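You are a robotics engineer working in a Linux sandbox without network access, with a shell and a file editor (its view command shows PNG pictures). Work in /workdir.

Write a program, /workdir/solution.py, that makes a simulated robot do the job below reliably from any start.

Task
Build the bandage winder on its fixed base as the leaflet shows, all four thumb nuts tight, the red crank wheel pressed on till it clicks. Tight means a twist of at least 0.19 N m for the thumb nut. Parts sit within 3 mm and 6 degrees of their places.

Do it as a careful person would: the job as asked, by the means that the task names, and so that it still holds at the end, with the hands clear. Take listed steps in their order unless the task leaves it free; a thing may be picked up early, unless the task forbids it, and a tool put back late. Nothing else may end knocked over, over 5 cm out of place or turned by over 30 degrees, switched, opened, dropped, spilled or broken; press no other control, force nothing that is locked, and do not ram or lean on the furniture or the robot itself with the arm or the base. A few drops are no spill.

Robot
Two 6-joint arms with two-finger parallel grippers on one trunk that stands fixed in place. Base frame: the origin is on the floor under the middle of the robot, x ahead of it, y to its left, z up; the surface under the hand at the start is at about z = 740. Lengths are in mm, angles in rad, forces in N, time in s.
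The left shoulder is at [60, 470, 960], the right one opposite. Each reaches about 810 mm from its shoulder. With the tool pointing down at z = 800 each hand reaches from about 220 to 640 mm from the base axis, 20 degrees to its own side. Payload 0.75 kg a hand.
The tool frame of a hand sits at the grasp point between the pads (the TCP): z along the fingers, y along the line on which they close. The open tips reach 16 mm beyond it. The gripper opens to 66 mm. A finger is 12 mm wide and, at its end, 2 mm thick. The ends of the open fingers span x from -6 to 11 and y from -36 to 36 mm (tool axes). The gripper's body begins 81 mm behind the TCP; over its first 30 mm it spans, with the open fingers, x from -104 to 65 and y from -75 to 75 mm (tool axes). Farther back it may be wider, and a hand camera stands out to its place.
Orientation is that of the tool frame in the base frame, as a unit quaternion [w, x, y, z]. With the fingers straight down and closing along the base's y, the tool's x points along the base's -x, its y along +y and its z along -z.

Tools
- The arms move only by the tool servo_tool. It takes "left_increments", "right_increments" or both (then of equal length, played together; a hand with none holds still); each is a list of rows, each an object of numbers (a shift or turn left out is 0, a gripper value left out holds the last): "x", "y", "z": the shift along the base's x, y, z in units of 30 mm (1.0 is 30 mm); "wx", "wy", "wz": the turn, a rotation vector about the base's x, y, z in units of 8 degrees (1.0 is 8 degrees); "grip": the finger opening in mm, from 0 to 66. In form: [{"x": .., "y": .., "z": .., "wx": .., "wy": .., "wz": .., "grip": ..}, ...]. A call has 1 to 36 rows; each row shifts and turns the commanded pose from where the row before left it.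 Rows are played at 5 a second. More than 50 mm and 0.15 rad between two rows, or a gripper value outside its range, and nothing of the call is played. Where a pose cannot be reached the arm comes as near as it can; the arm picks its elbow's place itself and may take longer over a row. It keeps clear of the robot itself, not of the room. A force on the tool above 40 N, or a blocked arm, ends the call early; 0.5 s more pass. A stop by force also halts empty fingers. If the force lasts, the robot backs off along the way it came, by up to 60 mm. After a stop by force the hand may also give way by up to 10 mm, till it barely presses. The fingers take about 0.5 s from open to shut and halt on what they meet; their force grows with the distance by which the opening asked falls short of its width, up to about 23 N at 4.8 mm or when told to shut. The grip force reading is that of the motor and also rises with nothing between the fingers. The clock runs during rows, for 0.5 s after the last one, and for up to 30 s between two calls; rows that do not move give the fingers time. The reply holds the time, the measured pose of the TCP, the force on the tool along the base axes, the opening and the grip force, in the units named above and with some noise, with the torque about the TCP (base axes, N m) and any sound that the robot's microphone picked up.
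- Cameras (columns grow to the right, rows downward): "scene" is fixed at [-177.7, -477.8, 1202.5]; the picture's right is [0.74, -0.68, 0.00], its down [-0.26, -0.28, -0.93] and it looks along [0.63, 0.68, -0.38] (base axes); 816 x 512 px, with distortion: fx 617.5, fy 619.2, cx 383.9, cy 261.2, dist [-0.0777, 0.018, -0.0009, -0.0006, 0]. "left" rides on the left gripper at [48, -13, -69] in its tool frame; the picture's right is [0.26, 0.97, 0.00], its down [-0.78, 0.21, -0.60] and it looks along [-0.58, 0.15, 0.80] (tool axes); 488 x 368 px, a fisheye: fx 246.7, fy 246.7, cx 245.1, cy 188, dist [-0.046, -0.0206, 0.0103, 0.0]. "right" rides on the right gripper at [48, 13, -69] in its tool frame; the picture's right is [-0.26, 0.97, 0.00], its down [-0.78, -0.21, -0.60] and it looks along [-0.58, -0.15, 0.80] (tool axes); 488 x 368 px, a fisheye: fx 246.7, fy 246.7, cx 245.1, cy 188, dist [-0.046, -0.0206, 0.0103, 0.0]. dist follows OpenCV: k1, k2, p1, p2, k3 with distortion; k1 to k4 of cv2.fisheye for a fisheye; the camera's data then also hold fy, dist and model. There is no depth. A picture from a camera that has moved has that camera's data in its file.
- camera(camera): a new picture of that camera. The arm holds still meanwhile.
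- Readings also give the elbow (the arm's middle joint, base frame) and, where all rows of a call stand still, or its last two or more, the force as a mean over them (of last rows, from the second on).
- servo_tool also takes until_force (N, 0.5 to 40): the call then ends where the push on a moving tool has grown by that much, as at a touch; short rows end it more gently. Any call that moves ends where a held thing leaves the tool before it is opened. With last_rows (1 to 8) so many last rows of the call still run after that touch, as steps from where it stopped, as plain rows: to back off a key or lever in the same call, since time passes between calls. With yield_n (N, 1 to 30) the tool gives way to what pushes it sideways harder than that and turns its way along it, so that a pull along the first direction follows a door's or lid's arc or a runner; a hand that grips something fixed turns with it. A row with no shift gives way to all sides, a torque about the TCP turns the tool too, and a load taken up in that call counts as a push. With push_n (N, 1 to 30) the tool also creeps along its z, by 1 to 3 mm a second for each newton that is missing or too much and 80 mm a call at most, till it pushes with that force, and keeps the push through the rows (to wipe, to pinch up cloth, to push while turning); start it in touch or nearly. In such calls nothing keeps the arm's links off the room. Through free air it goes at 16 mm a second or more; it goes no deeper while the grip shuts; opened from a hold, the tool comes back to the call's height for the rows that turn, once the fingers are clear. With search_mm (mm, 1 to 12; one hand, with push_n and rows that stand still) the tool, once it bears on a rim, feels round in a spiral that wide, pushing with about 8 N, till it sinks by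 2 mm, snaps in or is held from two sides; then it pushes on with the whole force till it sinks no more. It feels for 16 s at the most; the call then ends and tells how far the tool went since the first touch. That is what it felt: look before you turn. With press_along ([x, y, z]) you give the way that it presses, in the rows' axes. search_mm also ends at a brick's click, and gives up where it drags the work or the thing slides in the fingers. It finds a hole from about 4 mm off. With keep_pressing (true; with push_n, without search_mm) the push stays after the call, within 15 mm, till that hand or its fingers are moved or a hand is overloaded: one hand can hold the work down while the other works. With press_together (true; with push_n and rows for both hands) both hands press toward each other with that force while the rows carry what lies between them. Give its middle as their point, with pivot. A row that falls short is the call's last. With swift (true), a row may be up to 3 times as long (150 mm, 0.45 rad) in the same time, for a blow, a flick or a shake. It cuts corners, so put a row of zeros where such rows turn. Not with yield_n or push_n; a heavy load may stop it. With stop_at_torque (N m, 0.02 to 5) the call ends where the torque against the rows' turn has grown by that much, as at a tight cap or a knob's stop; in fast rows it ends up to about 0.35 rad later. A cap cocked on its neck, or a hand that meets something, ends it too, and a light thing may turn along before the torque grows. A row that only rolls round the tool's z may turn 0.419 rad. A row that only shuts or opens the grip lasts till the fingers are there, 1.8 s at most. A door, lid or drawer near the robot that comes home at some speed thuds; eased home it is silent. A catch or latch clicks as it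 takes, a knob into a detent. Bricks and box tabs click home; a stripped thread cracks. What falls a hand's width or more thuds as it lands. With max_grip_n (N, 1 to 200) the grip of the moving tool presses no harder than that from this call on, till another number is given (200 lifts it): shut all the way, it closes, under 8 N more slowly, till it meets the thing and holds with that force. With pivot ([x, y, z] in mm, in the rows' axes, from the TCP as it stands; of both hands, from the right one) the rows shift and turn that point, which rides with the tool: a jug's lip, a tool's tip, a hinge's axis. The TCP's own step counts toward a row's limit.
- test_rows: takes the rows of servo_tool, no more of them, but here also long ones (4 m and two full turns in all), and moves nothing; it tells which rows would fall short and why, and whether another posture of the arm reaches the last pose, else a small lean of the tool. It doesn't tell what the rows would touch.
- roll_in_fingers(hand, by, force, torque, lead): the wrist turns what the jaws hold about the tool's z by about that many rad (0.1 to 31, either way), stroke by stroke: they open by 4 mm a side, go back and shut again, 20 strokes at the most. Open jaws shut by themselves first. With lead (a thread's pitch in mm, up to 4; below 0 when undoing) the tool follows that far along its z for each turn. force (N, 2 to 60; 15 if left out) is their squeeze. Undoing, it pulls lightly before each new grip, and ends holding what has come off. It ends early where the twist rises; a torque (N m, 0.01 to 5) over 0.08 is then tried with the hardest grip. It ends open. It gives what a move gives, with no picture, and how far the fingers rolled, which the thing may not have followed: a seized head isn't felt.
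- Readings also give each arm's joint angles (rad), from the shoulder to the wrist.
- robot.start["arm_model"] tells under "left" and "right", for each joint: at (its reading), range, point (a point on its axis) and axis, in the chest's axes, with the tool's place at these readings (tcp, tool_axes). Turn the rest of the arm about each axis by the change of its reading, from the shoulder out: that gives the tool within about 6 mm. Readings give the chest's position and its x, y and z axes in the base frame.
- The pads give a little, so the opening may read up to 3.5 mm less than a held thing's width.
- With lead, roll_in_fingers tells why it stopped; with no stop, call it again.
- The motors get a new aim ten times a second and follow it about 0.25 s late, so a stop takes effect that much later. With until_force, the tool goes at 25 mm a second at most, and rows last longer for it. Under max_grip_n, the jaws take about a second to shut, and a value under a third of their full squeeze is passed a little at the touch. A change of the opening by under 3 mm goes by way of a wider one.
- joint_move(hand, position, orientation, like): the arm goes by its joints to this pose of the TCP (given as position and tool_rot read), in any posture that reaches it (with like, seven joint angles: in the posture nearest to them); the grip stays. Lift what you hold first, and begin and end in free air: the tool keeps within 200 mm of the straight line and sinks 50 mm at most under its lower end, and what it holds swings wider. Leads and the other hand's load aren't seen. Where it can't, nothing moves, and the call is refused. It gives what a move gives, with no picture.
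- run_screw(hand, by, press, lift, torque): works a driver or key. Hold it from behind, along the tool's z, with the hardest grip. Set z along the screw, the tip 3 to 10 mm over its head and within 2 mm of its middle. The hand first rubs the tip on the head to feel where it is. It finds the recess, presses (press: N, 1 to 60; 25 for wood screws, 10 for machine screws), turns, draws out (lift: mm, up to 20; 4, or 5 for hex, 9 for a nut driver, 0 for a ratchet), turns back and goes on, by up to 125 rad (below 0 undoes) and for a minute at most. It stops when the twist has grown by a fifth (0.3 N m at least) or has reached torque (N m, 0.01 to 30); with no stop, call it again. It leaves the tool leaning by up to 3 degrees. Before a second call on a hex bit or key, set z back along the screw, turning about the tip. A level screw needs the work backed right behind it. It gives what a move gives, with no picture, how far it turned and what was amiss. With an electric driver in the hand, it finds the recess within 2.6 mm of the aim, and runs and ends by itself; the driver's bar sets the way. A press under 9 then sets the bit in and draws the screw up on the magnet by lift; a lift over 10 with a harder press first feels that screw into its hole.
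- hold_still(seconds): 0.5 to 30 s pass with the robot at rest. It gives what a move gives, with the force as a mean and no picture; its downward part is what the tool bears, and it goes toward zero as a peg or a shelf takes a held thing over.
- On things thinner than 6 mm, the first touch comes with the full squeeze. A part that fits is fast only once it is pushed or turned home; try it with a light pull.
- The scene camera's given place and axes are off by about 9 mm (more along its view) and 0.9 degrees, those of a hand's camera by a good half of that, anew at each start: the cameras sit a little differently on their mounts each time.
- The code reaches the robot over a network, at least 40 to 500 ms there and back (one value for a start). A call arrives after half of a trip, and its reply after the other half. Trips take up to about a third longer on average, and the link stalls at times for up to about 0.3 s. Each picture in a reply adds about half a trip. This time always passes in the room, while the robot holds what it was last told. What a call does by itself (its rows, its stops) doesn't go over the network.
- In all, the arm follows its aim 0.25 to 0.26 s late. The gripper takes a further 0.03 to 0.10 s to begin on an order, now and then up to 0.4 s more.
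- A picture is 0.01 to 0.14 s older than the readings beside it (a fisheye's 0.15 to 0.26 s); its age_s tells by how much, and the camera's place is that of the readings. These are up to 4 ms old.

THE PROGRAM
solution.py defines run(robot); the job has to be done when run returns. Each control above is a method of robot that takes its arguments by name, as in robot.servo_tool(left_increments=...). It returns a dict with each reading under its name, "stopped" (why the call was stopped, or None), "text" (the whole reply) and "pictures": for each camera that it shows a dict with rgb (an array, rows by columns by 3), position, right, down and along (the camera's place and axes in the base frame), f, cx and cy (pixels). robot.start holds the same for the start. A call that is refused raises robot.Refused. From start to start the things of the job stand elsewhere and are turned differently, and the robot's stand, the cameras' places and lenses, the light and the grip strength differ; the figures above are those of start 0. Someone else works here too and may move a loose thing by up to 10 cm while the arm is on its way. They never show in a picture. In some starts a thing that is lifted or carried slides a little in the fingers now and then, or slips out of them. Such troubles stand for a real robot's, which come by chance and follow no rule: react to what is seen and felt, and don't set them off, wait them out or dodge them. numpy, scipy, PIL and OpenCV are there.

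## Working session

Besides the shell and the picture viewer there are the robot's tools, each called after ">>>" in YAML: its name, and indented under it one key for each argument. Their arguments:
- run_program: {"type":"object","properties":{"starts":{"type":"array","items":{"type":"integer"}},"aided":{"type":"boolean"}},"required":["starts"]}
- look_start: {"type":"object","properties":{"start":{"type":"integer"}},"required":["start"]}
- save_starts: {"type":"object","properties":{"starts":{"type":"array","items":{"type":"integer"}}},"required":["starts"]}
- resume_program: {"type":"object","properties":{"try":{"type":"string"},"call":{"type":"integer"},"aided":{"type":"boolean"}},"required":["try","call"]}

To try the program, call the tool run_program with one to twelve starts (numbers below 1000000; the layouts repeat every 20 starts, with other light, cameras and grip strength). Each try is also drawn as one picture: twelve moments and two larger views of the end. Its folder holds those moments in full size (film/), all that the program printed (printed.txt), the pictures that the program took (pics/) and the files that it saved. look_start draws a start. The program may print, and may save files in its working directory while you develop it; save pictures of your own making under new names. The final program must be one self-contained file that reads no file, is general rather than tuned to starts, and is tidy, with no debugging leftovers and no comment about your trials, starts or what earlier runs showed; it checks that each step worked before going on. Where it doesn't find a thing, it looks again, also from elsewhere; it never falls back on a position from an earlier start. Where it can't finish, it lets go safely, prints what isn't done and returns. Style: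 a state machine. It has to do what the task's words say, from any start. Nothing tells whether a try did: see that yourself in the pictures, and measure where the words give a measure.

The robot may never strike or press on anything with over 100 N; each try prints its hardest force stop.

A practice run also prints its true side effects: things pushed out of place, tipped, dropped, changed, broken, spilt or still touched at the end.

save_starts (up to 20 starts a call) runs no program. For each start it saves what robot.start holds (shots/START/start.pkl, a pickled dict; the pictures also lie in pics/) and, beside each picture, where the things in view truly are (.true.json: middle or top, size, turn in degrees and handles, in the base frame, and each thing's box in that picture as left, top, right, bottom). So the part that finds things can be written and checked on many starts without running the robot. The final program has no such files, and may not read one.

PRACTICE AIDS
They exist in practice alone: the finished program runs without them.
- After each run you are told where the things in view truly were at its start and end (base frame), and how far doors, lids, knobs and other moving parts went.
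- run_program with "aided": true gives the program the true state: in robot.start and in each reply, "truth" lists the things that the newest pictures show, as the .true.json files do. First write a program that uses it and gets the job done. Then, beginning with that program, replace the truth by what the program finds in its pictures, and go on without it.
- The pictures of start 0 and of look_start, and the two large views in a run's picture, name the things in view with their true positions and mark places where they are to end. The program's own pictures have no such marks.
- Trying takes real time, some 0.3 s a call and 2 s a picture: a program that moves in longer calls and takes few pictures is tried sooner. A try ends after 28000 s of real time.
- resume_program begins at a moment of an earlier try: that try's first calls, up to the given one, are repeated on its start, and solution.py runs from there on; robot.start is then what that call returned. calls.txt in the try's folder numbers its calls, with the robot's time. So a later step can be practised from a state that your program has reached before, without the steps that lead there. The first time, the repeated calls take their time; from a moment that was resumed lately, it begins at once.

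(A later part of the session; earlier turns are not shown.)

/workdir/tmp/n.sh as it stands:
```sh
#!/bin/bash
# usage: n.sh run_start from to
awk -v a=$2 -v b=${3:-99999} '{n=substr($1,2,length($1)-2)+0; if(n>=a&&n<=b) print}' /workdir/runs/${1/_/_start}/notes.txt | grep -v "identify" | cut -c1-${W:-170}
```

>>> run_program:
  starts: [19,11,12,0,14,1,4,18,8,15]
  aided: true

```text
start 19: the program ran to its end; ended at 1142 s after 367 calls; force stops 0; side effects: none; picture: runs/016_start19/film.png
truly, at the start (base frame, mm): winder cheek middle [535.0, -67.0, 768.0], turned -76.0 degrees; brass bearing middle [611.0, 192.0, 750.0], turned 130.0 degrees; clamp bar middle [470.0, -210.0, 746.0], turned -90.0 degrees; winder cheek middle [539.0, -158.0, 768.0], turned -76.0 degrees; brass bearing middle [302.0, 234.0, 750.0], turned -87.0 degrees; clamp bar middle [381.0, -328.0, 746.0], turned -116.0 degrees; guide roller middle [396.0, 275.0, 760.0], turned 2.0 degrees; guide roller middle [436.0, 276.0, 760.0], turned 2.0 degrees; guide roller middle [476.0, 278.0, 760.0], turned 2.0 degrees; winder spindle middle [516.0, 269.0, 761.0], turned 2.0 degrees; thumb nut middle [263.0, -90.0, 748.0], turned 145.0 degrees; thumb nut middle [309.0, 99.0, 748.0], turned -12.0 degrees; thumb nut middle [340.0, -127.0, 748.0], turned -103.0 degrees; thumb nut middle [268.0, 43.0, 748.0], turned 36.0 degrees; crank wheel middle [321.0, 345.0, 762.0], turned 1.0 degrees; notched rest middle [457.0, 277.0, 751.0], turned -88.0 degrees
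truly, at the end (base frame, mm): winder cheek middle [535.0, -67.0, 768.0], turned -76.0 degrees; brass bearing middle [611.0, 192.0, 750.0], turned 130.0 degrees; clamp bar middle [440.0, 1.0, 820.0], turned 90.0 degrees; winder cheek middle [440.0, 1.0, 786.0], turned -90.0 degrees; brass bearing middle [302.0, 234.0, 750.0], turned -87.0 degrees; clamp bar middle [381.0, -328.0, 746.0], turned -116.0 degrees; guide roller middle [396.0, 275.0, 760.0], turned 2.0 degrees; guide roller middle [436.0, 276.0, 760.0], turned 2.0 degrees; winder spindle middle [516.0, 269.0, 761.0], turned 2.0 degrees; thumb nut middle [240.0, 1.0, 748.0], turned 143.0 degrees; thumb nut middle [309.0, 99.0, 748.0], turned -12.0 degrees; thumb nut middle [510.0, 0.0, 834.0], turned -141.0 degrees; thumb nut middle [370.0, 0.0, 834.0], turned 92.0 degrees; crank wheel middle [321.0, 345.0, 762.0], turned 1.0 degrees; solution cup middle [330.0, -435.0, 758.0], turned -90.0 degrees; tank seal middle [330.0, -530.0, 747.0], turned -90.0 degrees

start 11: the program ran to its end; ended at 763 s after 248 calls; force stops 4, the hardest at 44 N; side effects: bw nut is still touched; picture: runs/016_start11/film.png
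truly, at the start (base frame, mm): winder cheek middle [570.0, -16.0, 768.0], turned 83.0 degrees; brass bearing middle [287.0, 217.0, 750.0], turned -172.0 degrees; clamp bar middle [526.0, -171.0, 746.0], turned 72.0 degrees; winder cheek middle [445.0, -92.0, 768.0], turned -90.0 degrees; brass bearing middle [312.0, 96.0, 750.0], turned -11.0 degrees; clamp bar middle [354.0, -260.0, 746.0], turned 97.0 degrees; guide roller middle [467.0, 322.0, 760.0], turned 20.0 degrees; guide roller middle [505.0, 336.0, 760.0], turned 20.0 degrees; guide roller middle [542.0, 350.0, 760.0], turned 20.0 degrees; winder spindle middle [583.0, 354.0, 761.0], turned 20.0 degrees; thumb nut middle [324.0, 39.0, 748.0], turned -39.0 degrees; thumb nut middle [384.0, -180.0, 748.0], turned 23.0 degrees; thumb nut middle [544.0, -258.0, 748.0], turned -48.0 degrees; thumb nut middle [330.0, -103.0, 748.0], turned 25.0 degrees; crank wheel middle [529.0, 498.0, 762.0], turned 97.0 degrees; notched rest middle [524.0, 343.0, 751.0], turned -70.0 degrees
truly, at the end (base frame, mm): winder cheek middle [570.0, -16.0, 768.0], turned 83.0 degrees; brass bearing middle [287.0, 217.0, 750.0], turned -172.0 degrees; clamp bar middle [526.0, -171.0, 746.0], turned 72.0 degrees; winder cheek middle [490.0, 51.0, 786.0], turned -90.0 degrees; brass bearing middle [312.0, 96.0, 750.0], turned -11.0 degrees; clamp bar middle [489.0, 50.0, 820.0], turned -90.0 degrees; guide roller middle [467.0, 322.0, 760.0], turned 20.0 degrees; guide roller middle [505.0, 336.0, 760.0], turned 20.0 degrees; guide roller middle [542.0, 350.0, 760.0], turned 20.0 degrees; winder spindle middle [583.0, 354.0, 761.0], turned 20.0 degrees; thumb nut middle [362.0, 112.0, 748.0], turned -36.0 degrees; thumb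 nut middle [384.0, -180.0, 748.0], turned 23.0 degrees; thumb nut middle [544.0, -258.0, 748.0], turned -48.0 degrees; thumb nut middle [420.0, 50.0, 834.0], turned 110.0 degrees; solution cup middle [380.0, -385.0, 758.0], turned -90.0 degrees; tank seal middle [380.0, -480.0, 747.0], turned -90.0 degrees

start 12: the program ran to its end; ended at 713 s after 252 calls; force stops 0; side effects: none; picture: runs/016_start12/film.png
truly, at the start (base frame, mm): winder cheek middle [606.0, -78.0, 768.0], turned 103.0 degrees; brass bearing middle [373.0, 100.0, 750.0], turned 152.0 degrees; clamp bar middle [544.0, -207.0, 746.0], turned 91.0 degrees; winder cheek middle [623.0, -130.0, 768.0], turned -91.0 degrees; brass bearing middle [687.0, 153.0, 750.0], turned -6.0 degrees; clamp bar middle [642.0, -308.0, 746.0], turned -121.0 degrees; guide roller middle [469.0, 292.0, 760.0], turned -1.0 degrees; guide roller middle [509.0, 291.0, 760.0], turned -1.0 degrees; guide roller middle [549.0, 291.0, 760.0], turned -1.0 degrees; winder spindle middle [589.0, 280.0, 761.0], turned -1.0 degrees; thumb nut middle [413.0, -138.0, 748.0], turned -71.0 degrees; thumb nut middle [363.0, -250.0, 748.0], turned 48.0 degrees; thumb nut middle [464.0, -88.0, 748.0], turned 45.0 degrees; thumb nut middle [487.0, -279.0, 748.0], turned -67.0 degrees; crank wheel middle [404.0, 187.0, 762.0], turned -5.0 degrees; notched rest middle [529.0, 291.0, 751.0], turned -91.0 degrees
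truly, at the end (base frame, mm): winder cheek middle [606.0, -78.0, 768.0], turned 103.0 degrees; brass bearing middle [373.0, 100.0, 750.0], turned 152.0 degrees; clamp bar middle [544.0, -207.0, 746.0], turned 91.0 degrees; winder cheek middle [540.0, 0.0, 786.0], turned -90.0 degrees; brass bearing middle [687.0, 153.0, 750.0], turned -6.0 degrees; clamp bar middle [539.0, -1.0, 820.0], turned -90.0 degrees; guide roller middle [469.0, 292.0, 760.0], turned -1.0 degrees; guide roller middle [509.0, 291.0, 760.0], turned -1.0 degrees; guide roller middle [549.0, 291.0, 760.0], turned -1.0 degrees; winder spindle middle [589.0, 280.0, 761.0], turned -1.0 degrees; thumb nut middle [610.0, 0.0, 834.0], turned -30.0 degrees; thumb nut middle [363.0, -250.0, 748.0], turned 48.0 degrees; thumb nut middle [464.0, -88.0, 748.0], turned 45.0 degrees; thumb nut middle [487.0, -279.0, 748.0], turned -67.0 degrees; crank wheel middle [404.0, 187.0, 762.0], turned -5.0 degrees; bandage winder leaflet middle [825.0, 187.0, 873.0], turned -90.0 degrees

start 0: the program ran to its end; ended at 723 s after 217 calls; force stops 0; side effects: bw bar is still touched; picture: runs/016_start0/film.png
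truly, at the start (base frame, mm): winder cheek middle [579.0, 133.0, 768.0], turned 4.0 degrees; brass bearing middle [460.0, 528.0, 750.0], turned 5.0 degrees; clamp bar middle [458.0, -147.0, 746.0], turned -112.0 degrees; winder cheek middle [405.0, -42.0, 768.0], turned -77.0 degrees; brass bearing middle [625.0, 318.0, 750.0], turned 18.0 degrees; clamp bar middle [358.0, 37.0, 746.0], turned 95.0 degrees; guide roller middle [347.0, 379.0, 760.0], turned 3.0 degrees; guide roller middle [387.0, 382.0, 760.0], turned 3.0 degrees; guide roller middle [427.0, 384.0, 760.0], turned 3.0 degrees; winder spindle middle [468.0, 376.0, 761.0], turned 3.0 degrees; thumb nut middle [527.0, -19.0, 748.0], turned -173.0 degrees; thumb nut middle [497.0, 29.0, 748.0], turned -110.0 degrees; thumb nut middle [377.0, -239.0, 748.0], turned -173.0 degrees; thumb nut middle [496.0, -222.0, 748.0], turned -153.0 degrees; crank wheel middle [278.0, 433.0, 762.0], turned -98.0 degrees; round face mask middle [425.0, -335.0, 767.0], turned 90.0 degrees
truly, at the end (base frame, mm): winder cheek middle [440.0, 240.0, 786.0], turned -90.0 degrees; brass bearing middle [460.0, 528.0, 750.0], turned 5.0 degrees; clamp bar middle [458.0, -147.0, 746.0], turned -112.0 degrees; winder cheek middle [405.0, -42.0, 768.0], turned -77.0 degrees; brass bearing middle [625.0, 318.0, 750.0], turned 18.0 degrees; clamp bar middle [446.0, 238.0, 852.0], turned 90.0 degrees; guide roller middle [347.0, 379.0, 760.0], turned 3.0 degrees; guide roller middle [387.0, 382.0, 760.0], turned 3.0 degrees; guide roller middle [427.0, 384.0, 760.0], turned 3.0 degrees; winder spindle middle [468.0, 376.0, 761.0], turned 3.0 degrees; thumb nut middle [527.0, -19.0, 748.0], turned -173.0 degrees; thumb nut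 middle [497.0, 29.0, 748.0], turned -110.0 degrees; thumb nut middle [377.0, -239.0, 748.0], turned -173.0 degrees; thumb nut middle [496.0, -222.0, 748.0], turned -153.0 degrees; crank wheel middle [278.0, 433.0, 762.0], turned -98.0 degrees; notched rest middle [408.0, 383.0, 751.0], turned -87.0 degrees

start 14: the program ran to its end; ended at 516 s after 182 calls; force stops 0; side effects: none; picture: runs/016_start14/film.png
truly, at the start (base frame, mm): winder cheek middle [472.0, -32.0, 768.0], turned 118.0 degrees; brass bearing middle [399.0, 532.0, 750.0], turned 103.0 degrees; clamp bar middle [659.0, -92.0, 746.0], turned 44.0 degrees; winder cheek middle [490.0, -103.0, 768.0], turned -88.0 degrees; brass bearing middle [620.0, 398.0, 750.0], turned -49.0 degrees; clamp bar middle [644.0, -262.0, 746.0], turned 14.0 degrees; guide roller middle [423.0, 390.0, 760.0], turned 6.0 degrees; guide roller middle [463.0, 394.0, 760.0], turned 6.0 degrees; guide roller middle [502.0, 398.0, 760.0], turned 6.0 degrees; winder spindle middle [543.0, 392.0, 761.0], turned 6.0 degrees; thumb nut middle [342.0, 148.0, 748.0], turned 142.0 degrees; thumb nut middle [357.0, -140.0, 748.0], turned -2.0 degrees; thumb nut middle [399.0, -245.0, 748.0], turned -40.0 degrees; thumb nut middle [327.0, 19.0, 748.0], turned 171.0 degrees; crank wheel middle [323.0, 262.0, 762.0], turned -81.0 degrees; notched rest middle [483.0, 396.0, 751.0], turned -84.0 degrees
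truly, at the end (base frame, mm): winder cheek middle [490.0, 50.0, 786.0], turned -90.0 degrees; brass bearing middle [399.0, 532.0, 750.0], turned 103.0 degrees; clamp bar middle [681.0, -63.0, 746.0], turned 39.0 degrees; winder cheek middle [491.0, 190.0, 786.0], turned -90.0 degrees; brass bearing middle [620.0, 398.0, 750.0], turned -49.0 degrees; clamp bar middle [491.0, 190.0, 820.0], turned -90.0 degrees; guide roller middle [423.0, 390.0, 760.0], turned 6.0 degrees; guide roller middle [463.0, 394.0, 760.0], turned 6.0 degrees; guide roller middle [502.0, 398.0, 760.0], turned 6.0 degrees; winder spindle middle [543.0, 392.0, 761.0], turned 6.0 degrees; thumb nut middle [342.0, 148.0, 748.0], turned 142.0 degrees; thumb nut middle [399.0, -245.0, 748.0], turned -40.0 degrees; thumb nut middle [327.0, 19.0, 748.0], turned 171.0 degrees; crank wheel middle [323.0, 262.0, 762.0], turned -81.0 degrees; mist chamber middle [570.0, -385.0, 777.0], turned 90.0 degrees; notched rest middle [483.0, 396.0, 751.0], turned -84.0 degrees

start 1: the program ran to its end; ended at 889 s after 311 calls; force stops 0; side effects: none; picture: runs/016_start1/film.png
truly, at the start (base frame, mm): winder cheek middle [523.0, -33.0, 768.0], turned 71.0 degrees; brass bearing middle [379.0, 291.0, 750.0], turned -46.0 degrees; clamp bar middle [491.0, -152.0, 746.0], turned -85.0 degrees; winder cheek middle [472.0, -98.0, 768.0], turned -86.0 degrees; brass bearing middle [733.0, 336.0, 750.0], turned -84.0 degrees; clamp bar middle [590.0, -260.0, 746.0], turned 57.0 degrees; guide roller middle [480.0, 333.0, 760.0], turned 11.0 degrees; guide roller middle [519.0, 341.0, 760.0], turned 11.0 degrees; guide roller middle [559.0, 348.0, 760.0], turned 11.0 degrees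; winder spindle middle [600.0, 346.0, 761.0], turned 11.0 degrees; thumb nut middle [446.0, -293.0, 748.0], turned -47.0 degrees; thumb nut middle [474.0, -242.0, 748.0], turned 99.0 degrees; thumb nut middle [337.0, -153.0, 748.0], turned -103.0 degrees; thumb nut middle [322.0, 239.0, 748.0], turned 65.0 degrees; crank wheel middle [334.0, 491.0, 762.0], turned 118.0 degrees; solution cup middle [380.0, -385.0, 758.0], turned -90.0 degrees
truly, at the end (base frame, mm): winder cheek middle [491.0, 49.0, 786.0], turned -90.0 degrees; brass bearing middle [528.0, 49.0, 804.0], turned -90.0 degrees; clamp bar middle [491.0, -152.0, 746.0], turned -85.0 degrees; winder cheek middle [489.0, 191.0, 786.0], turned -90.0 degrees; brass bearing middle [526.0, 191.0, 804.0], turned -90.0 degrees; clamp bar middle [590.0, -260.0, 746.0], turned 57.0 degrees; guide roller middle [479.0, 333.0, 760.0], turned 11.0 degrees; guide roller middle [518.0, 341.0, 760.0], turned 11.0 degrees; guide roller middle [558.0, 348.0, 760.0], turned 11.0 degrees; winder spindle middle [527.0, 109.0, 807.0], turned 1.0 degrees; thumb nut middle [446.0, -293.0, 748.0], turned -47.0 degrees; thumb nut middle [474.0, -242.0, 748.0], turned 99.0 degrees; thumb nut middle [337.0, -153.0, 748.0], turned -103.0 degrees; thumb nut middle [322.0, 239.0, 748.0], turned 65.0 degrees; crank wheel middle [266.0, -75.0, 766.0], turned -11.0 degrees; notched rest middle [539.0, 345.0, 751.0], turned -79.0 degrees

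start 4: the program ran to its end; ended at 1018 s after 391 calls; force stops 0; side effects: none; picture: runs/016_start4/film.png
truly, at the start (base frame, mm): winder cheek middle [535.0, -59.0, 768.0], turned -104.0 degrees; brass bearing middle [369.0, 81.0, 750.0], turned 86.0 degrees; clamp bar middle [467.0, -141.0, 746.0], turned -97.0 degrees; winder cheek middle [636.0, -331.0, 768.0], turned -107.0 degrees; brass bearing middle [285.0, 116.0, 750.0], turned 141.0 degrees; clamp bar middle [320.0, -34.0, 746.0], turned -163.0 degrees; guide roller middle [493.0, 357.0, 760.0], turned -14.0 degrees; guide roller middle [532.0, 348.0, 760.0], turned -14.0 degrees; guide roller middle [571.0, 338.0, 760.0], turned -14.0 degrees; winder spindle middle [608.0, 319.0, 761.0], turned -14.0 degrees; thumb nut middle [313.0, -222.0, 748.0], turned -29.0 degrees; thumb nut middle [356.0, -375.0, 748.0], turned 43.0 degrees; thumb nut middle [405.0, -232.0, 748.0], turned -131.0 degrees; thumb nut middle [446.0, -337.0, 748.0], turned -23.0 degrees; crank wheel middle [317.0, 209.0, 762.0], turned 74.0 degrees; solution cup middle [380.0, -435.0, 758.0], turned -90.0 degrees
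truly, at the end (base frame, mm): winder cheek middle [490.0, 0.0, 786.0], turned -90.0 degrees; brass bearing middle [526.0, -1.0, 804.0], turned 90.0 degrees; clamp bar middle [467.0, -141.0, 746.0], turned -97.0 degrees; winder cheek middle [490.0, 141.0, 786.0], turned -90.0 degrees; brass bearing middle [526.0, 141.0, 804.0], turned 90.0 degrees; clamp bar middle [490.0, 0.0, 820.0], turned 90.0 degrees; guide roller middle [492.0, 358.0, 760.0], turned -14.0 degrees; guide roller middle [531.0, 348.0, 760.0], turned -14.0 degrees; guide roller middle [570.0, 338.0, 760.0], turned -14.0 degrees; winder spindle middle [526.0, 58.0, 807.0], turned 0.0 degrees; thumb nut middle [356.0, -375.0, 748.0], turned 43.0 degrees; thumb nut middle [446.0, -337.0, 748.0], turned -23.0 degrees; crank wheel middle [526.0, -42.0, 807.0], turned -180.0 degrees; bandage winder leaflet middle [765.0, -32.0, 873.0], turned -95.0 degrees; mist chamber middle [570.0, -435.0, 777.0], turned 90.0 degrees; round face mask middle [475.0, -435.0, 767.0], turned 90.0 degrees

start 18: the program ran to its end; ended at 286 s after 104 calls; force stops 0; side effects: none; picture: runs/016_start18/film.png
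truly, at the start (base frame, mm): winder cheek middle [589.0, -134.0, 768.0], turned 177.0 degrees; brass bearing middle [284.0, 78.0, 750.0], turned -100.0 degrees; clamp bar middle [300.0, -180.0, 746.0], turned -177.0 degrees; winder cheek middle [436.0, -113.0, 768.0], turned -92.0 degrees; brass bearing middle [362.0, 227.0, 750.0], turned -141.0 degrees; clamp bar middle [455.0, -339.0, 746.0], turned -89.0 degrees; guide roller middle [447.0, 267.0, 760.0], turned 14.0 degrees; guide roller middle [486.0, 276.0, 760.0], turned 14.0 degrees; guide roller middle [525.0, 286.0, 760.0], turned 14.0 degrees; winder spindle middle [566.0, 286.0, 761.0], turned 14.0 degrees; thumb nut middle [577.0, 41.0, 748.0], turned -147.0 degrees; thumb nut middle [447.0, -225.0, 748.0], turned -51.0 degrees; thumb nut middle [531.0, -53.0, 748.0], turned 94.0 degrees; thumb nut middle [283.0, -332.0, 748.0], turned -115.0 degrees; crank wheel middle [346.0, 440.0, 762.0], turned 26.0 degrees; notched rest middle [506.0, 281.0, 751.0], turned -76.0 degrees
truly, at the end (base frame, mm): winder cheek middle [317.0, -89.0, 756.0], turned -126.0 degrees; brass bearing middle [284.0, 78.0, 750.0], turned -100.0 degrees; clamp bar middle [300.0, -180.0, 746.0], turned -177.0 degrees; winder cheek middle [440.0, 140.0, 786.0], turned -90.0 degrees; brass bearing middle [362.0, 227.0, 750.0], turned -141.0 degrees; clamp bar middle [455.0, -339.0, 746.0], turned -89.0 degrees; guide roller middle [447.0, 267.0, 760.0], turned 14.0 degrees; guide roller middle [486.0, 276.0, 760.0], turned 14.0 degrees; guide roller middle [525.0, 286.0, 760.0], turned 14.0 degrees; winder spindle middle [566.0, 286.0, 761.0], turned 14.0 degrees; thumb nut middle [447.0, -225.0, 748.0], turned -51.0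 degrees; thumb nut middle [531.0, -53.0, 748.0], turned 94.0 degrees; thumb nut middle [283.0, -332.0, 748.0], turned -115.0 degrees; crank wheel middle [346.0, 440.0, 762.0], turned 26.0 degrees; solution cup middle [330.0, -435.0, 758.0], turned -90.0 degrees; tank seal middle [330.0, -530.0, 747.0], turned -90.0 degrees

start 8: the program ran to its end; ended at 1438 s after 531 calls; force stops 0; side effects: bw wheel is still touched; picture: runs/016_start8/film.png
truly, at the start (base frame, mm): winder cheek middle [509.0, -87.0, 768.0], turned -76.0 degrees; brass bearing middle [345.0, 300.0, 750.0], turned 17.0 degrees; clamp bar middle [687.0, 126.0, 746.0], turned 3.0 degrees; winder cheek middle [604.0, -161.0, 768.0], turned -104.0 degrees; brass bearing middle [464.0, 459.0, 750.0], turned 91.0 degrees; clamp bar middle [569.0, -325.0, 746.0], turned -115.0 degrees; guide roller middle [440.0, 350.0, 760.0], turned -8.0 degrees; guide roller middle [480.0, 345.0, 760.0], turned -8.0 degrees; guide roller middle [519.0, 339.0, 760.0], turned -8.0 degrees; winder spindle middle [557.0, 324.0, 761.0], turned -8.0 degrees; thumb nut middle [359.0, 96.0, 748.0], turned 105.0 degrees; thumb nut middle [356.0, 253.0, 748.0], turned 178.0 degrees; thumb nut middle [363.0, -23.0, 748.0], turned -13.0 degrees; thumb nut middle [415.0, -239.0, 748.0], turned -64.0 degrees; crank wheel middle [662.0, 264.0, 762.0], turned -123.0 degrees; notched rest middle [500.0, 342.0, 751.0], turned -98.0 degrees
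truly, at the end (base frame, mm): winder cheek middle [540.0, 141.0, 786.0], turned -90.0 degrees; brass bearing middle [577.0, 141.0, 804.0], turned -90.0 degrees; clamp bar middle [687.0, 126.0, 746.0], turned 3.0 degrees; winder cheek middle [541.0, 0.0, 786.0], turned -90.0 degrees; brass bearing middle [578.0, 0.0, 804.0], turned -90.0 degrees; clamp bar middle [569.0, -325.0, 746.0], turned -115.0 degrees; guide roller middle [438.0, 351.0, 760.0], turned -8.0 degrees; guide roller middle [477.0, 345.0, 760.0], turned -8.0 degrees; guide roller middle [517.0, 340.0, 760.0], turned -8.0 degrees; winder spindle middle [578.0, 62.0, 807.0], turned 0.0 degrees; thumb nut middle [359.0, 96.0, 748.0], turned 105.0 degrees; thumb nut middle [356.0, 253.0, 748.0], turned 178.0 degrees; thumb nut middle [363.0, -23.0, 748.0], turned -13.0 degrees; thumb nut middle [415.0, -239.0, 748.0], turned -64.0 degrees; crank wheel middle [579.0, -38.0, 808.0], turned -5.0 degrees; bandage winder leaflet middle [859.0, 88.0, 873.0], turned -92.0 degrees

start 15: the program ran to its end; ended at 1205 s after 449 calls; force stops 0; side effects: bw wheel is still touched; picture: runs/016_start15/film.png
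truly, at the start (base frame, mm): winder cheek middle [405.0, -25.0, 768.0], turned 87.0 degrees; brass bearing middle [689.0, 289.0, 750.0], turned -164.0 degrees; clamp bar middle [577.0, -146.0, 746.0], turned -85.0 degrees; winder cheek middle [548.0, -65.0, 768.0], turned 91.0 degrees; brass bearing middle [645.0, 120.0, 750.0], turned -58.0 degrees; clamp bar middle [521.0, -200.0, 746.0], turned -90.0 degrees; guide roller middle [426.0, 374.0, 760.0], turned -13.0 degrees; guide roller middle [465.0, 365.0, 760.0], turned -13.0 degrees; guide roller middle [504.0, 357.0, 760.0], turned -13.0 degrees; winder spindle middle [541.0, 338.0, 761.0], turned -13.0 degrees; thumb nut middle [595.0, -297.0, 748.0], turned -38.0 degrees; thumb nut middle [339.0, -215.0, 748.0], turned 78.0 degrees; thumb nut middle [366.0, 124.0, 748.0], turned -34.0 degrees; thumb nut middle [374.0, -140.0, 748.0], turned -156.0 degrees; crank wheel middle [307.0, 444.0, 762.0], turned -127.0 degrees; notched rest middle [485.0, 361.0, 751.0], turned -103.0 degrees
truly, at the end (base frame, mm): winder cheek middle [490.0, 191.0, 786.0], turned -90.0 degrees; clamp bar middle [577.0, -146.0, 746.0], turned -85.0 degrees; winder cheek middle [491.0, 50.0, 786.0], turned -90.0 degrees; brass bearing middle [526.0, 191.0, 804.0], turned -90.0 degrees; clamp bar middle [521.0, -200.0, 746.0], turned -90.0 degrees; guide roller middle [430.0, 373.0, 760.0], turned 167.0 degrees; guide roller middle [466.0, 365.0, 760.0], turned -13.0 degrees; guide roller middle [505.0, 356.0, 760.0], turned -13.0 degrees; winder spindle middle [528.0, 112.0, 807.0], turned 1.0 degrees; thumb nut middle [595.0, -297.0, 748.0], turned -38.0 degrees; thumb nut middle [339.0, -215.0, 748.0], turned 78.0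 degrees; thumb nut middle [366.0, 124.0, 748.0], turned -34.0 degrees; thumb nut middle [374.0, -140.0, 748.0], turned -156.0 degrees; crank wheel middle [530.0, 12.0, 807.0], turned -179.0 degrees; bandage winder leaflet middle [810.0, -15.0, 873.0], turned -86.0 degrees; notched rest middle [487.0, 360.0, 751.0], turned -103.0 degrees
```

```bash
cd /workdir; for i in 19 11 12 0 14 1 4 18 8 15; do echo "== $i"; grep "TROUBLE\|Error" runs/016_start$i/notes.txt | cut -c1-190; done
```

```text
== 19
[81] TROUBLE the right clamp bar does not go home
[119] TROUBLE the right clamp bar does not go home
[152] TROUBLE the nut is not where it was
== 11
[70] TROUBLE the right cheek does not go home
[150] TROUBLE the nut is not where it was
[221] TROUBLE the fingers lost the near right nut
[230] TROUBLE the fingers lost the near right nut
[239] TROUBLE the fingers lost the near right nut
[248] TROUBLE the fingers lost the near right nut
== 12
[73] TROUBLE the bar is not in the fingers as it should be
== 0
[89] TROUBLE the left clamp bar does not go home
[151] TROUBLE the left clamp bar does not go home
[217] TROUBLE the left clamp bar does not go in
== 14
[160] TROUBLE the fingers missed the bar
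[170] TROUBLE the fingers missed the bar
[176] TROUBLE no grasp reaches a bar
[179] TROUBLE no grasp reaches a bar
[182] TROUBLE no grasp reaches a bar
== 1
[105] TROUBLE the bearing is not where it was
[243] TROUBLE the crank wheel is not in its place
[277] TROUBLE no wheel was found
[311] TROUBLE no wheel was found
== 4
== 18
[73] TROUBLE the left cheek does not go home
[75] TROUBLE the left arm was stopped: stopped in row 5 (left hand): the held thing left the tool; the commanded pose is now the measured one
[104] TROUBLE the left arm was stopped: stopped in row 9 (left hand): the held thing left the tool; the commanded pose is now the measured one
== 8
[68] TROUBLE the left cheek does not go home
[113] TROUBLE the right arm was stopped: stopped in row 1 (right hand): the held thing left the tool; the commanded pose is now the measured one
[149] TROUBLE the right cheek does not go home
[531] TROUBLE the wheel is not in the fingers as it should be
== 15
[97] TROUBLE the bearing is not where it was
[164] TROUBLE no bearing was found
[193] TROUBLE no bearing was found
[224] TROUBLE no bearing was found
[289] TROUBLE the spindle is not where it was
[295] TROUBLE the spindle is not where it was
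[303] TROUBLE the spindle is not where it was
[449] TROUBLE the wheel is not in the fingers as it should be
```

```bash
cd /workdir && grep -n "STATE carry far right" runs/016_start19/notes.txt; W=200 tmp/n.sh 016_19 115 367 | grep -v "load\|anchor" | cut -c1-175 | head -150
```

```text
216:[163] STATE carry far right nut 483 157
[115]   rubbed [-2.17 -0.62  4.87 -2.17 -0.82  3.83]
[116]   look 0.59 0.82 14.9 [-1.05 -0.74  8.72 -1.26 -0.81  1.09]
[117]   home [-0.93 -1.11  5.53 -0.93 -0.14  4.44] [-13.8 -18.5   7.3]
[118]   rubbed [-1.4  -0.97  4.91 -1.4  -0.54  4.09]
[119]   look 0.6 0.84 15.0 [-1.48 -0.91  8.54 -1.66 -0.78  1.49]
[119] TROUBLE the right clamp bar does not go home
[119] STATE recover right clamp bar 369 121
[120] STATE stop_over right clamp bar 376 121
[120] stopover 1.36 [ 530.  -220.   739.9] 150.0
[122]   look 0.75 0.85 14.9 
[124]   down [ 0.48 -0.28 -0.82 -0.03 -0.23 -0.26]
[127] STATE choose right clamp bar 390 124
[127] route right clamp bar 1.22 right True False [ 523.13 -216.06  757.5 ] [ 0.3  -0.17 -0.94]
[127] STATE pick right clamp bar 390 125
[129]   seen loose [ 0.1  -0.01  0.    0.    0.    0.05]
[131]   near 0.91 [-1.4   0.52 -0.46  0.02 -0.07  0.03]
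[133]   at [ 0.6  -0.31 -0.26  0.07 -0.03  0.1 ]
[134]   width 14.9 25.9
[135] STATE carry right clamp bar 407 127
[135]   seating 0.82
[137]   look 0.57 0.88 14.9 [ 0.29 -1.56 48.9   0.29 -1.35 48.38]
[137] STATE insert right clamp bar 412 131
[139]   look 0.49 0.85 14.9 [-0.71  1.05 32.63 -0.71  1.02 31.84]
[140]   hover [-0.86 -0.31 28.35 -0.86 -0.54 28.15]
[141]   down [ 1.02  0.62 14.62  1.02  0.38 14.68] [0.6 1.1 2.4]
[142]   look 0.59 0.86 14.9 [ 0.74  0.51 14.46  0.74  0.41 14.87]
[142] STATE push_home right clamp bar 425 139
[143]   home [-0.1  -0.4   1.08 -0.1  -0.54  0.54] [-0.9 -1.   7.1]
[144]   look 0.54 0.8 14.9 [ 0.01 -0.37  1.11  0.01 -0.39  0.48]
[144] STATE release right clamp bar 431 143
[146] STATE check right clamp bar 440 143
[147]   mounted 0.91 0.87 [-0.29 -0.57  0.86 -0.3  -0.47  0.4 ]
[147] STATE choose far right nut 440 147
[147] route far right nut 3.28 right True False [271.31 -93.13 756.05] [-0.57  0.33 -0.75]
[147] STATE pick far right nut 440 149
[150]   seen loose [-0.02 -0.06  0.    0.    0.   -0.93]
[152]   near 0.0 [ 1.08  0.2   0.99  0.39 -0.16 -0.21]
[152] TROUBLE the nut is not where it was
[152] STATE recover far right nut 460 151
[155] STATE choose far right nut 464 152
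[155] route far right nut 3.27 right True False [ 345.09 -134.11  756.05] [-0.31  0.58 -0.75]
[155] STATE pick far right nut 464 154
[157]   seen loose [ 0.09 -0.09  0.    0.    0.    1.22]
[159]   near 0.93 [ 0.83 -1.49  0.04  0.14 -0.01  0.83]
[161]   at [-0.47 -0.2   0.46  0.03 -0.09 -0.11]
[162]   width 24.1 26.1
[163] STATE carry far right nut 483 157
[163]   seating 2.08
[165]   look 0.86 0.81 24.1 [-0.7   1.16 37.31]
[165] STATE insert far right nut 488 159
[167]   look 0.84 0.78 24.1 [ 0.6   1.79 22.02]
[168]   hover [-0.78 -1.26 10.72]
[169]   hover [ 0.4   1.8  18.69]
[170]   hover [-0.91  0.25 16.48]
[171]   down [-0.91  0.37  6.89] [-3.8 -4.   6. ]
[172]   look 0.93 0.81 23.3 [0.21 0.42 6.76]
[172] STATE start_nut far right nut 501 163
[172]   yaws 285.0 285 230
[173] STATE release far right nut 506 163
[175] STATE check far right nut 510 163
[176]   mounted 0.78 0.82 [0.11 0.33 6.91]
[176] STATE tighten far right nut 510 167
[176]   tighten 285 230 [-0.66  0.   -0.75] 6.91
[181]   stroke 54.67 6.91 23.9 [ 8.8  7.8 -0.2] [-0.19  0.2   0.04]
[183]   stroke 54.91 6.76 23.5 [ 6.9  5.7 -1.6] [-0.27  0.18  0.03]
[185]   stroke 55.19 6.61 22.5 [6.  3.9 0.8] [-0.13  0.29  0.03]
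[187]   stroke 54.77 6.45 22.9 [5.9 4.6 0.6] [-0.05  0.29  0.03]
[189]   stroke 54.63 6.3 23.6 [ 9.7  7.8 -2.4] [-0.2   0.07 -0.01]
[191]   stroke 55.15 6.15 24.3 [2.3 0.  0. ] [-0.18  0.17  0.04]
[193]   nut 0.89 [-0.08  0.66  6.27] 6.0
[195]   stroke 54.81 6.27 23.2 [ 6.5  5.3 -2. ] [-0.1   0.11  0.02]
[197]   stroke 54.84 6.11 22.3 [3.9 2.3 0.1] [-0.23  0.06 -0.02]
[199]   stroke 54.9 5.96 22.9 [ 5.8  4.5 -2.8] [-0.01  0.16  0.03]
[201]   stroke 54.79 5.81 23.8 [ 6.   4.8 -1.5] [-0.12  0.2   0.06]
[203]   stroke 54.65 5.66 23.9 [ 6.2  6.7 -0.2] [-0.11  0.25  0.03]
[205]   stroke 55.07 5.51 22.5 [ 5.   3.7 -4.9] [ 0.09 -0.01  0.  ]
[207]   nut 0.86 [0.01 0.6  5.41] 5.35
[209]   stroke 55.28 5.41 22.9 [6.  4.3 0. ] [-0.08  0.44 -0.02]
[211]   stroke 54.77 5.26 23.6 [ 8.3  8.8 -1.8] [-0.18  0.16 -0.02]
[213]   stroke 54.67 5.11 23.9 [ 7.1  3.9 -0.2] [-0.14  0.12  0.04]
[215]   stroke 54.86 4.96 23.0 [ 2.2  0.8 -1.7] [-0.07  0.07  0.03]
[217]   stroke 55.27 4.8 22.5 [7.9 5.3 0.3] [-0.08  0.26  0.05]
[219]   stroke 55.1 4.65 23.3 [ 8.9  7.5 -1.3] [0.   0.26 0.05]
[221]   nut 0.85 [-0.    0.67  4.59] 4.5
[223]   stroke 55.1 4.59 24.0 [ 7.2  6.3 -1.8] [-0.13  0.3   0.03]
[225]   stroke 54.77 4.44 23.3 [ 8.4  7.9 -1. ] [-0.09  0.23  0.  ]
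[227]   stroke 54.29 4.29 22.2 [ 5.8  2.  -0.2] [-0.14  0.14  0.  ]
[229]   stroke 55.0 4.13 22.6 [ 6.8  3.1 -0.2] [-0.09  0.28  0.03]
[231]   stroke 54.77 3.98 23.5 [6.9 6.  0.2] [-0.08  0.34 -0.02]
[233]   stroke 54.56 3.83 23.8 [ 8.6  6.9 -3.9] [-0.05  0.07  0.03]
[235]   nut 0.92 [-0.02  0.61  3.33] 3.68
[237]   stroke 55.09 3.33 22.2 [ 0.  -2.2  1. ] [0.04 0.18 0.  ]
[239]   stroke 54.81 3.18 23.1 [ 4.8  3.5 -1.5] [-0.2   0.01 -0.02]
[241]   stroke 55.24 3.02 23.6 [ 8.4  6.9 -1.8] [ 0.05  0.19 -0.03]
[243]   stroke 55.11 2.87 23.8 [3.9 1.9 1. ] [-0.1   0.31  0.04]
[245]   stroke 54.91 2.72 22.9 [ 8.   6.6 -1.4] [0.06 0.21 0.05]
[247]   stroke 55.15 2.56 22.3 [ 6.9  5.9 -2.4] [ 0.03  0.21 -0.02]
[249]   nut 0.86 [-0.2   0.45  2.54] 2.41
[251]   stroke 55.21 2.54 23.3 [4.8 3.6 0.1] [-0.04  0.34  0.04]
[253]   stroke 54.57 2.38 24.0 [6.  4.9 0.2] [-0.05  0.04  0.04]
[255]   stroke 54.97 2.23 23.2 [ 6.   5.9 -1.1] [0.07 0.21 0.04]
[257]   stroke 55.19 2.08 22.5 [ 5.1  3.8 -1.2] [-0.37  0.22 -0.02]
[259]   stroke 54.74 1.92 23.1 [ 6.6  5.3 -0.7] [-0.1   0.31  0.01]
[261]   stroke 54.88 1.77 24.0 [3.8 3.  0.8] [-0.15  0.26 -0.02]
[263]   nut 0.92 [-0.05  0.58  1.85] 1.62
[265]   stroke 54.63 1.85 23.6 [5.7 3.1 0.3] [-0.13  0.34  0.04]
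[267]   stroke 54.94 1.7 22.8 [ 8.5  7.  -4.9] [0.02 0.06 0.03]
[269]   stroke 54.49 1.55 23.5 [ 8.5  6.4 -2.2] [-0.1   0.12  0.16]
[271]   stop stopped in row 4 (right hand): the torque grew by the amount asked; the commanded pose is now the measured one
[271]   stroke 0.43 1.4 22.9 [-10.7  -6.1  -4.2] [ 0.06 -0.23 -0.26]
[271]    curve [-0.05  0.58  1.85] lag [0. 0. 0. 0. 0. 0.] F [-10.7  -6.1  -4.2] T [ 0.06 -0.23 -0.26] 22.9 ['stopped in row 4 (right hand): the torque grew by the amount aske
[272]    curve 1.5 [0.02 0.1  0.02 0.21 0.02 0.  ] F [ 9.6  5.9 -2.4] T [-0.05 -0.12  0.28] 22.4 None
[273]    curve 3.0 [-0.37 -0.23  0.1   0.18 -0.2  -1.98] F [ 6.8  4.5 -2. ] T [ 0.04 -0.12  0.3 ] 22.8 None
[274]    curve 4.5 [-0.5  -0.46  0.05  0.34 -0.12 -3.31] F [13.2  9.3  0. ] T [-0.15 -0.03  0.28] 22.9 None
[275]    curve 6.0 [-0.76 -0.1  -0.04  0.18  0.05 -4.92] F [12.3  9.1 -0.6] T [-0.09 -0.11  0.29] 23.2 None
[276]    curve 7.5 [-0.99 -0.14 -0.11  0.35 -0.02 -6.3 ] F [11.7  7.4 -1.2] T [0.03 0.05 0.34] 23.3 None
[277]    curve 9.0 [-1.15 -0.19 -0.1   0.25  0.28 -8.03] F [11.7  8.1 -1. ] T [ 0.05 -0.08  0.29] 23.2 None
[278]    curve 10.5 [-1.31 -0.13 -0.3   0.21  0.06 -9.28] F [10.3  5.8 -1.3] T [-0.08 -0.01  0.28] 23.8 None
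[279]    curve 12.0 [ -1.66  -0.2   -0.3    0.27   0.09 -10.95] F [12.1  7.5 -1. ] T [-0.01 -0.02  0.36] 23.6 None
[280]    curve 13.5 [ -1.71  -0.45  -0.38   0.36   0.09 -12.29] F [10.9  8.1 -1.7] T [-0.06 -0.02  0.32] 23.7 None
[281]    curve 15.0 [ -2.01  -0.31  -0.31   0.11   0.23 -14.07] F [11.8  8.4 -1.5] T [-0.08 -0.04  0.35] 23.7 None
[282]    curve 16.5 [ -2.36  -0.09  -0.11   0.27   0.08 -15.46] F [10.3  7.6 -1.5] T [0.   0.05 0.28] 23.8 None
[283]    curve 18.0 [ -2.55  -0.14  -0.21   0.16   0.1  -16.68] F [11.1  7.8 -1.5] T [-0.09 -0.01  0.33] 23.8 None
[284]    curve 19.5 [ -2.82  -0.12  -0.13   0.21   0.2  -18.5 ] F [10.9  7.6 -1.9] T [-0.03 -0.02  0.32] 23.8 None
[284] STATE release far right nut 861 188
[286] STATE check far right nut 866 188
[287]   mounted 0.79 0.8 [0.07 0.54 1.48]
[287] STATE choose near right nut 866 193
[287] route near right nut 1.3 left True False [271.05  46.83 761.  ] [ 0.  0. -1.]
[288] STATE pick near right nut 44 195
[290]   seen loose [-0.12 -0.11  0.    0.    0.   -0.03]
[292]   near 0.98 [-1.17  0.6  -0.6   0.2   0.12 -0.07]
[294]   at [-0.96  1.55 -0.62  0.06  0.2   0.43]
[295]   width 24.1 26.1
[296] STATE carry near right nut 899 200
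[296]   seating 1.3
[298]   look 0.89 0.91 24.1 [-2.89 -2.45 37.72]
[298] STATE insert near right nut 905 202
[300]   look 0.87 0.87 24.1 [-0.41  0.14 21.63]
[301]   hover [ 0.21  0.68 15.42]
[302]   down [-0.51  0.39  6.91] [-3.1  0.9  9.6]
[303]   look 0.92 0.9 24.1 [-0.25  0.29  6.92]
[303] STATE start_nut near right nut 912 203
[303]   yaws 110.0 110 -230
[305] STATE release near right nut 924 204
[307] STATE check near right nut 928 204
[308]   mounted 0.82 0.86 [-0.23  0.2   6.18]
[308] STATE tighten near right nut 928 205
[308]   tighten 110 -230 [ 0.  0. -1.] 6.18
[315]   stroke 339.89 6.18 22.3 [ 2.3 -5.6 -4.7] [ 0.01 -0.01  0.05]
```

```bash
cd /workdir && W=175 tmp/n.sh 016_19 315 367 | grep -v "load\|anchor" | head -40; echo; W=175 tmp/n.sh 016_11 165 248 | grep -v "load\|anchor" | head -62;
```

```text
[315]   stroke 339.89 6.18 22.3 [ 2.3 -5.6 -4.7] [ 0.01 -0.01  0.05]
[318]   nut 0.92 [-0.41  0.35  5.39] 5.24
[321]   stroke 340.2 5.39 23.8 [  5.7 -10.9   0.4] [ 0.28 -0.01  0.  ]
[324]   nut 0.84 [-0.28  0.13  4.46] 4.44
[327]   stroke 340.01 4.46 22.5 [  7.1 -13.9  -0.1] [ 0.41 -0.12  0.03]
[330]   nut 0.84 [-0.17  0.18  3.54] 3.51
[333]   stroke 339.64 3.54 23.8 [ 1.9 -4.9  0.8] [ 0.06 -0.17  0.03]
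[336]   nut 0.77 [-0.32  0.31  2.44] 2.6
[341]   stroke 339.63 2.44 22.3 [  6.9 -12.1   0.3] [0.16 0.1  0.04]
[344]   nut 0.81 [-0.35  0.22  1.57] 1.5
[347]   stop stopped in row 24 (left hand): the torque grew by the amount asked; the commanded pose is now the measured one
[347]   stroke 169.43 1.57 22.1 [-6.   8.9 -5.1] [-0.18 -0.23 -0.26]
[349]   nut 0.83 [-0.14  0.25  1.11] 1.1
[351]   stop stopped in row 4 (left hand): the torque grew by the amount asked; the commanded pose is now the measured one
[351]   stroke 0.46 1.11 23.3 [-0.9  1.1 -0.1] [-0.06 -0.08 -0.15]
[351]    curve [-0.14  0.25  1.11] lag [0. 0. 0. 0. 0. 0.] F [-0.9  1.1 -0.1] T [-0.06 -0.08 -0.15] 23.3 ['stopped in row 4 (left hand): the torque grew by the amount asked; t
[352]    curve 1.5 [-0.    0.1  -0.   -0.38 -0.16 -0.16] F [  6.3 -12.3   2. ] T [0.2  0.11 0.25] 23.2 None
[353]    curve 3.0 [ 0.1   0.1  -0.1  -0.32 -0.06 -0.99] F [-5.3  5.1  4.6] T [-0.08  0.07  0.34] 23.3 None
[354]    curve 4.5 [ 0.11  0.11 -0.1  -0.31 -0.06 -2.48] F [-4.9  6.   2.5] T [-0.2  -0.03  0.36] 23.3 None
[355]    curve 6.0 [ 0.21  0.11 -0.1  -0.31 -0.06 -4.04] F [-5.   5.1  3.4] T [-0.09  0.05  0.38] 23.3 None
[356]    curve 7.5 [ 0.22  0.21 -0.1  -0.31 -0.06 -5.6 ] F [-5.3  5.7  1.7] T [-0.17 -0.03  0.34] 23.4 None
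[357]    curve 9.0 [ 0.32  0.31 -0.2  -0.21 -0.12 -6.9 ] F [-6.4  5.6  2.5] T [-0.14  0.01  0.35] 23.5 None
[358]    curve 10.5 [ 0.33  0.41 -0.2  -0.15 -0.02 -8.78] F [-8.5  9.7  2.4] T [-0.15 -0.19  0.3 ] 23.6 None
[359]    curve 12.0 [  0.43   0.22  -0.2   -0.11  -0.18 -10.09] F [-2.   0.5  6.2] T [0.   0.21 0.32] 23.8 None
[360]    curve 13.5 [  0.44   0.42  -0.2    0.02   0.01 -11.56] F [-8.3  9.7  1.3] T [-0.17 -0.13  0.3 ] 23.8 None
[361]    curve 15.0 [  0.64   0.22  -0.3   -0.11  -0.18 -13.35] F [ 3.2 -7.5 13.8] T [0.13 0.19 0.17] 23.9 None
[362]    curve 16.5 [  0.65   0.32  -0.3   -0.1   -0.18 -14.97] F [-2.4 -0.1  6.4] T [-0.17 -0.04  0.26] 23.9 None
[363]    curve 18.0 [  0.65   0.42  -0.3   -0.04  -0.08 -16.19] F [-6.8  9.1  1.4] T [-0.14 -0.13  0.27] 23.9 None
[364]    curve 19.5 [  0.86   0.23  -0.5   -0.16  -0.27 -18.22] F [ 3.8 -7.6 13.8] T [0.14 0.19 0.18] 23.9 None
[364] STATE release near right nut 1138 213
[366] STATE check near right nut 1142 213
[367]   mounted 0.91 0.89 [-0.27  0.3   1.4 ]
[367] STATE choose  1142 215

[166]   look 0.87 0.73 24.0 [ 1.31  1.26 16.92]
[167]   hover [ 0.68  0.82 13.41]
[168]   down [-0.72 -0.49  7.28] [ 0.4 -2.   2.5]
[169]   look 0.67 0.75 24.0 [-0.49 -0.55  7.28]
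[169] STATE start_nut near right nut 453 111
[169]   yaws 50.0 50 -150
[170] STATE release near right nut 463 112
[172] STATE check near right nut 466 112
[173]   mounted 0.75 0.67 [-0.45  0.21  6.1 ]
[173] STATE tighten near right nut 466 113
[173]   tighten 120 -220 [ 0.  0. -1.] 6.1
[180]   stroke 339.65 6.1 23.8 [ 8.3 -8.9  1.6] [0.31 0.07 0.01]
[183]   nut 0.87 [0.18 0.41 5.53] 5.16
[186]   stroke 340.29 5.53 22.5 [ 1.4 -3.6 -0.1] [ 0.05 -0.28  0.05]
[189]   nut 0.8 [0.06 0.48 4.53] 4.59
[192]   stroke 340.15 4.53 24.0 [ 6.4 -8.1  0.6] [ 0.18 -0.01  0.02]
[195]   nut 0.83 [0.21 0.6  3.56] 3.59
[198]   stroke 339.59 3.56 22.4 [ 4.  -3.9 -1.3] [-0.2   0.02  0.07]
[201]   nut 0.86 [0.02 0.44 2.62] 2.62
[204]   stroke 339.67 2.62 24.3 [ 1.9 -3.3 -3.6] [-0.22  0.08  0.02]
[207]   nut 0.79 [0.06 0.45 1.63] 1.68
[211]   stop stopped in row 32 (left hand): the torque grew by the amount asked; the commanded pose is now the measured one
[211]   stroke 296.36 1.63 22.4 [-2.3  3.9  0. ] [-0.12 -0.05 -0.23]
[214]   nut 0.74 [0.27 0.32 0.86] 0.8
[216]   stop stopped in row 14 (left hand): the torque grew by the amount asked; the commanded pose is now the measured one
[216]   stroke 27.59 0.86 22.5 [ 3.6 -3.4  3.1] [ 0.1   0.14 -0.18]
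[218]   nut 0.77 [0.09 0.41 0.9 ] 0.78
[221]   stop stopped in row 16 (left hand): the force on the tool passed its limit at 44 N (the readings are from after the stop); the commanded pose is now the measured one
[221]   stroke 144.88 0.9 17.0 [-2.9  3.6  2.4] [-0.07 -0.13 -0.09]
[221] TROUBLE the fingers lost the near right nut
[221] STATE recover near right nut 674 123
[223] STATE check near right nut 678 123
[224]   mounted 0.84 0.88 [0.18 0.25 0.65]
[224] STATE tighten near right nut 678 125
[224]   tighten 120 -220 [ 0.  0. -1.] 0.65
[230]   stop stopped in row 9 (left hand): the force on the tool passed its limit at 40 N (the readings are from after the stop); the commanded pose is now the measured one
[230]   stroke 122.86 0.65 0.0 [-5.6  0.1  1.6] [0.2  0.21 0.03]
[230] TROUBLE the fingers lost the near right nut
[230] STATE recover near right nut 704 126
[232] STATE check near right nut 707 126
[233]   mounted 0.84 0.88 [0.15 0.12 0.6 ]
[233] STATE tighten near right nut 707 128
[233]   tighten 120 -220 [ 0.  0. -1.] 0.6
[239]   stop stopped in row 6 (left hand): the force on the tool passed its limit at 40 N (the readings are from after the stop); the commanded pose is now the measured one
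[239]   stroke 115.04 0.6 0.2 [-4.9  2.2  0.1] [ 0.11  0.14 -0.02]
[239] TROUBLE the fingers lost the near right nut
[239] STATE recover near right nut 733 130
[241] STATE check near right nut 737 130
[242]   mounted 0.79 0.87 [ 0.31 -0.02  0.61]
[242] STATE tighten near right nut 737 132
[242]   tighten 120 -220 [ 0.  0. -1.] 0.61
[248]   stop stopped in row 9 (left hand): the force on the tool passed its limit at 40 N (the readings are from after the stop); the commanded pose is now the measured one
[248]   stroke 122.2 0.61 0.0 [-4.9  1.1  0.4] [0.15 0.2  0.01]
[248] TROUBLE the fingers lost the near right nut
```

```bash
cd /workdir && W=175 tmp/n.sh 016_12 195 252 | grep -v "load\|anchor" | tail -32; grep "tighten [0-9-]" runs/016_start12/notes.txt
```

```text
[212]   stroke 45.29 1.87 22.1 [-16.4 -18.    6.2] [0.24 0.02 0.13]
[214]   stroke 45.33 1.74 22.0 [ -7.9 -11.6   3.6] [0.17 0.18 0.09]
[216]   stroke 44.97 1.62 22.3 [-10.6 -13.    2.9] [ 0.16 -0.31  0.14]
[218]   stroke 44.46 1.49 21.9 [ 0.6 -3.2 -1.9] [ 0.14 -0.19  0.18]
[220]   stroke 44.99 1.37 22.2 [-11.2 -12.7   2.7] [ 0.11 -0.32  0.11]
[222]   stroke 44.85 1.25 22.3 [-10.3 -12.5   2.7] [ 0.11 -0.23  0.15]
[224]   nut 0.7 [-0.34 -0.71  1.12] 1.12
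[226]   stroke 44.91 1.12 22.4 [-3.  -6.4  1.2] [0.2  0.16 0.14]
[228]   stroke 45.22 0.99 22.0 [-8.1 -7.7  4.9] [-0.11  0.37 -0.08]
[230]   stroke 45.12 0.87 22.3 [ -7.7 -12.    2.8] [0.12 0.17 0.1 ]
[232]   stroke 44.78 0.74 22.1 [-13.2 -15.3   4.3] [0.02 0.17 0.16]
[234]   stroke 44.6 0.62 22.2 [ -7.6 -11.2   2. ] [ 0.17 -0.09  0.19]
[236]   stop stopped in row 6 (right hand): the torque grew by the amount asked; the commanded pose is now the measured one
[236]   stroke 7.07 0.49 22.4 [ 1.7  2.4 -3. ] [-0.14 -0.19 -0.35]
[236]    curve [-0.34 -0.71  1.12] lag [0. 0. 0. 0. 0. 0.] F [ 1.7  2.4 -3. ] T [-0.14 -0.19 -0.35] 22.4 ['stopped in row 6 (right hand): the torque grew by the amount asked; 
[237]    curve 1.5 [-0.1   0.08  0.12 -0.24  0.26 -0.79] F [ 7.8  5.4 -4.2] T [ 0.2  -0.06  0.1 ] 22.4 None
[238]    curve 3.0 [-0.15 -0.03 -0.45 -0.24  0.1  -2.39] F [10.4  6.1 -1.1] T [0.04 0.12 0.16] 22.4 None
[239]    curve 4.5 [-0.22  0.07 -0.47 -0.24  0.09 -3.87] F [ 8.3  5.  -1.1] T [0.01 0.08 0.15] 22.4 None
[240]    curve 6.0 [-0.28  0.24 -0.2  -0.32 -0.01 -5.35] F [10.3  6.8 -0.9] T [-0.04  0.16  0.12] 22.4 None
[241]    curve 7.5 [-0.38  0.35 -0.17 -0.26 -0.07 -6.19] F [ 7.9  5.1 -2.2] T [-0.05 -0.09  0.1 ] 22.5 None
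[242]    curve 9.0 [-0.18  0.5  -0.45 -0.33 -0.05 -8.22] F [ 7.6  5.9 -2.1] T [0.17 0.06 0.35] 22.5 None
[243]    curve 10.5 [-0.27  0.64 -0.34 -0.33  0.08 -9.46] F [10.6  7.8 -2. ] T [-0.05  0.    0.14] 22.5 None
[244]    curve 12.0 [ -0.41   0.61  -0.16  -0.3    0.11 -10.99] F [11.9  8.9 -2.9] T [-0.03 -0.01  0.1 ] 22.5 None
[245]    curve 13.5 [ -0.52   0.64  -0.08  -0.37  -0.02 -12.49] F [10.   8.1 -4.1] T [ 0.05 -0.02  0.17] 22.5 None
[246]    curve 15.0 [ -0.91   0.7   -0.02  -0.47  -0.01 -13.65] F [ 3.8  1.9 -8. ] T [ 0.21 -0.31  0.19] 22.5 None
[247]    curve 16.5 [ -0.91   0.7   -0.21  -0.66  -0.27 -15.3 ] F [-8.1 -9.8  1.9] T [ 0.03 -0.23  0.24] 22.6 None
[248]    curve 18.0 [ -1.11   1.01  -0.16  -0.79  -0.17 -17.12] F [ -9.6 -10.6   2.3] T [ 0.   -0.1   0.19] 22.6 None
[249]    curve 19.5 [ -1.16   1.14  -0.15  -0.88  -0.16 -18.25] F [ -9.4 -10.3   2.2] T [-0.01 -0.06  0.3 ] 22.6 None
[249] STATE release far right nut 709 104
[251] STATE check far right nut 713 104
[252]   mounted 0.81 0.83 [-0.03 -0.25  0.63]
[252] STATE choose  713 107
[125]   tighten 60 15 [ 0.75  0.   -0.66] 6.51
```

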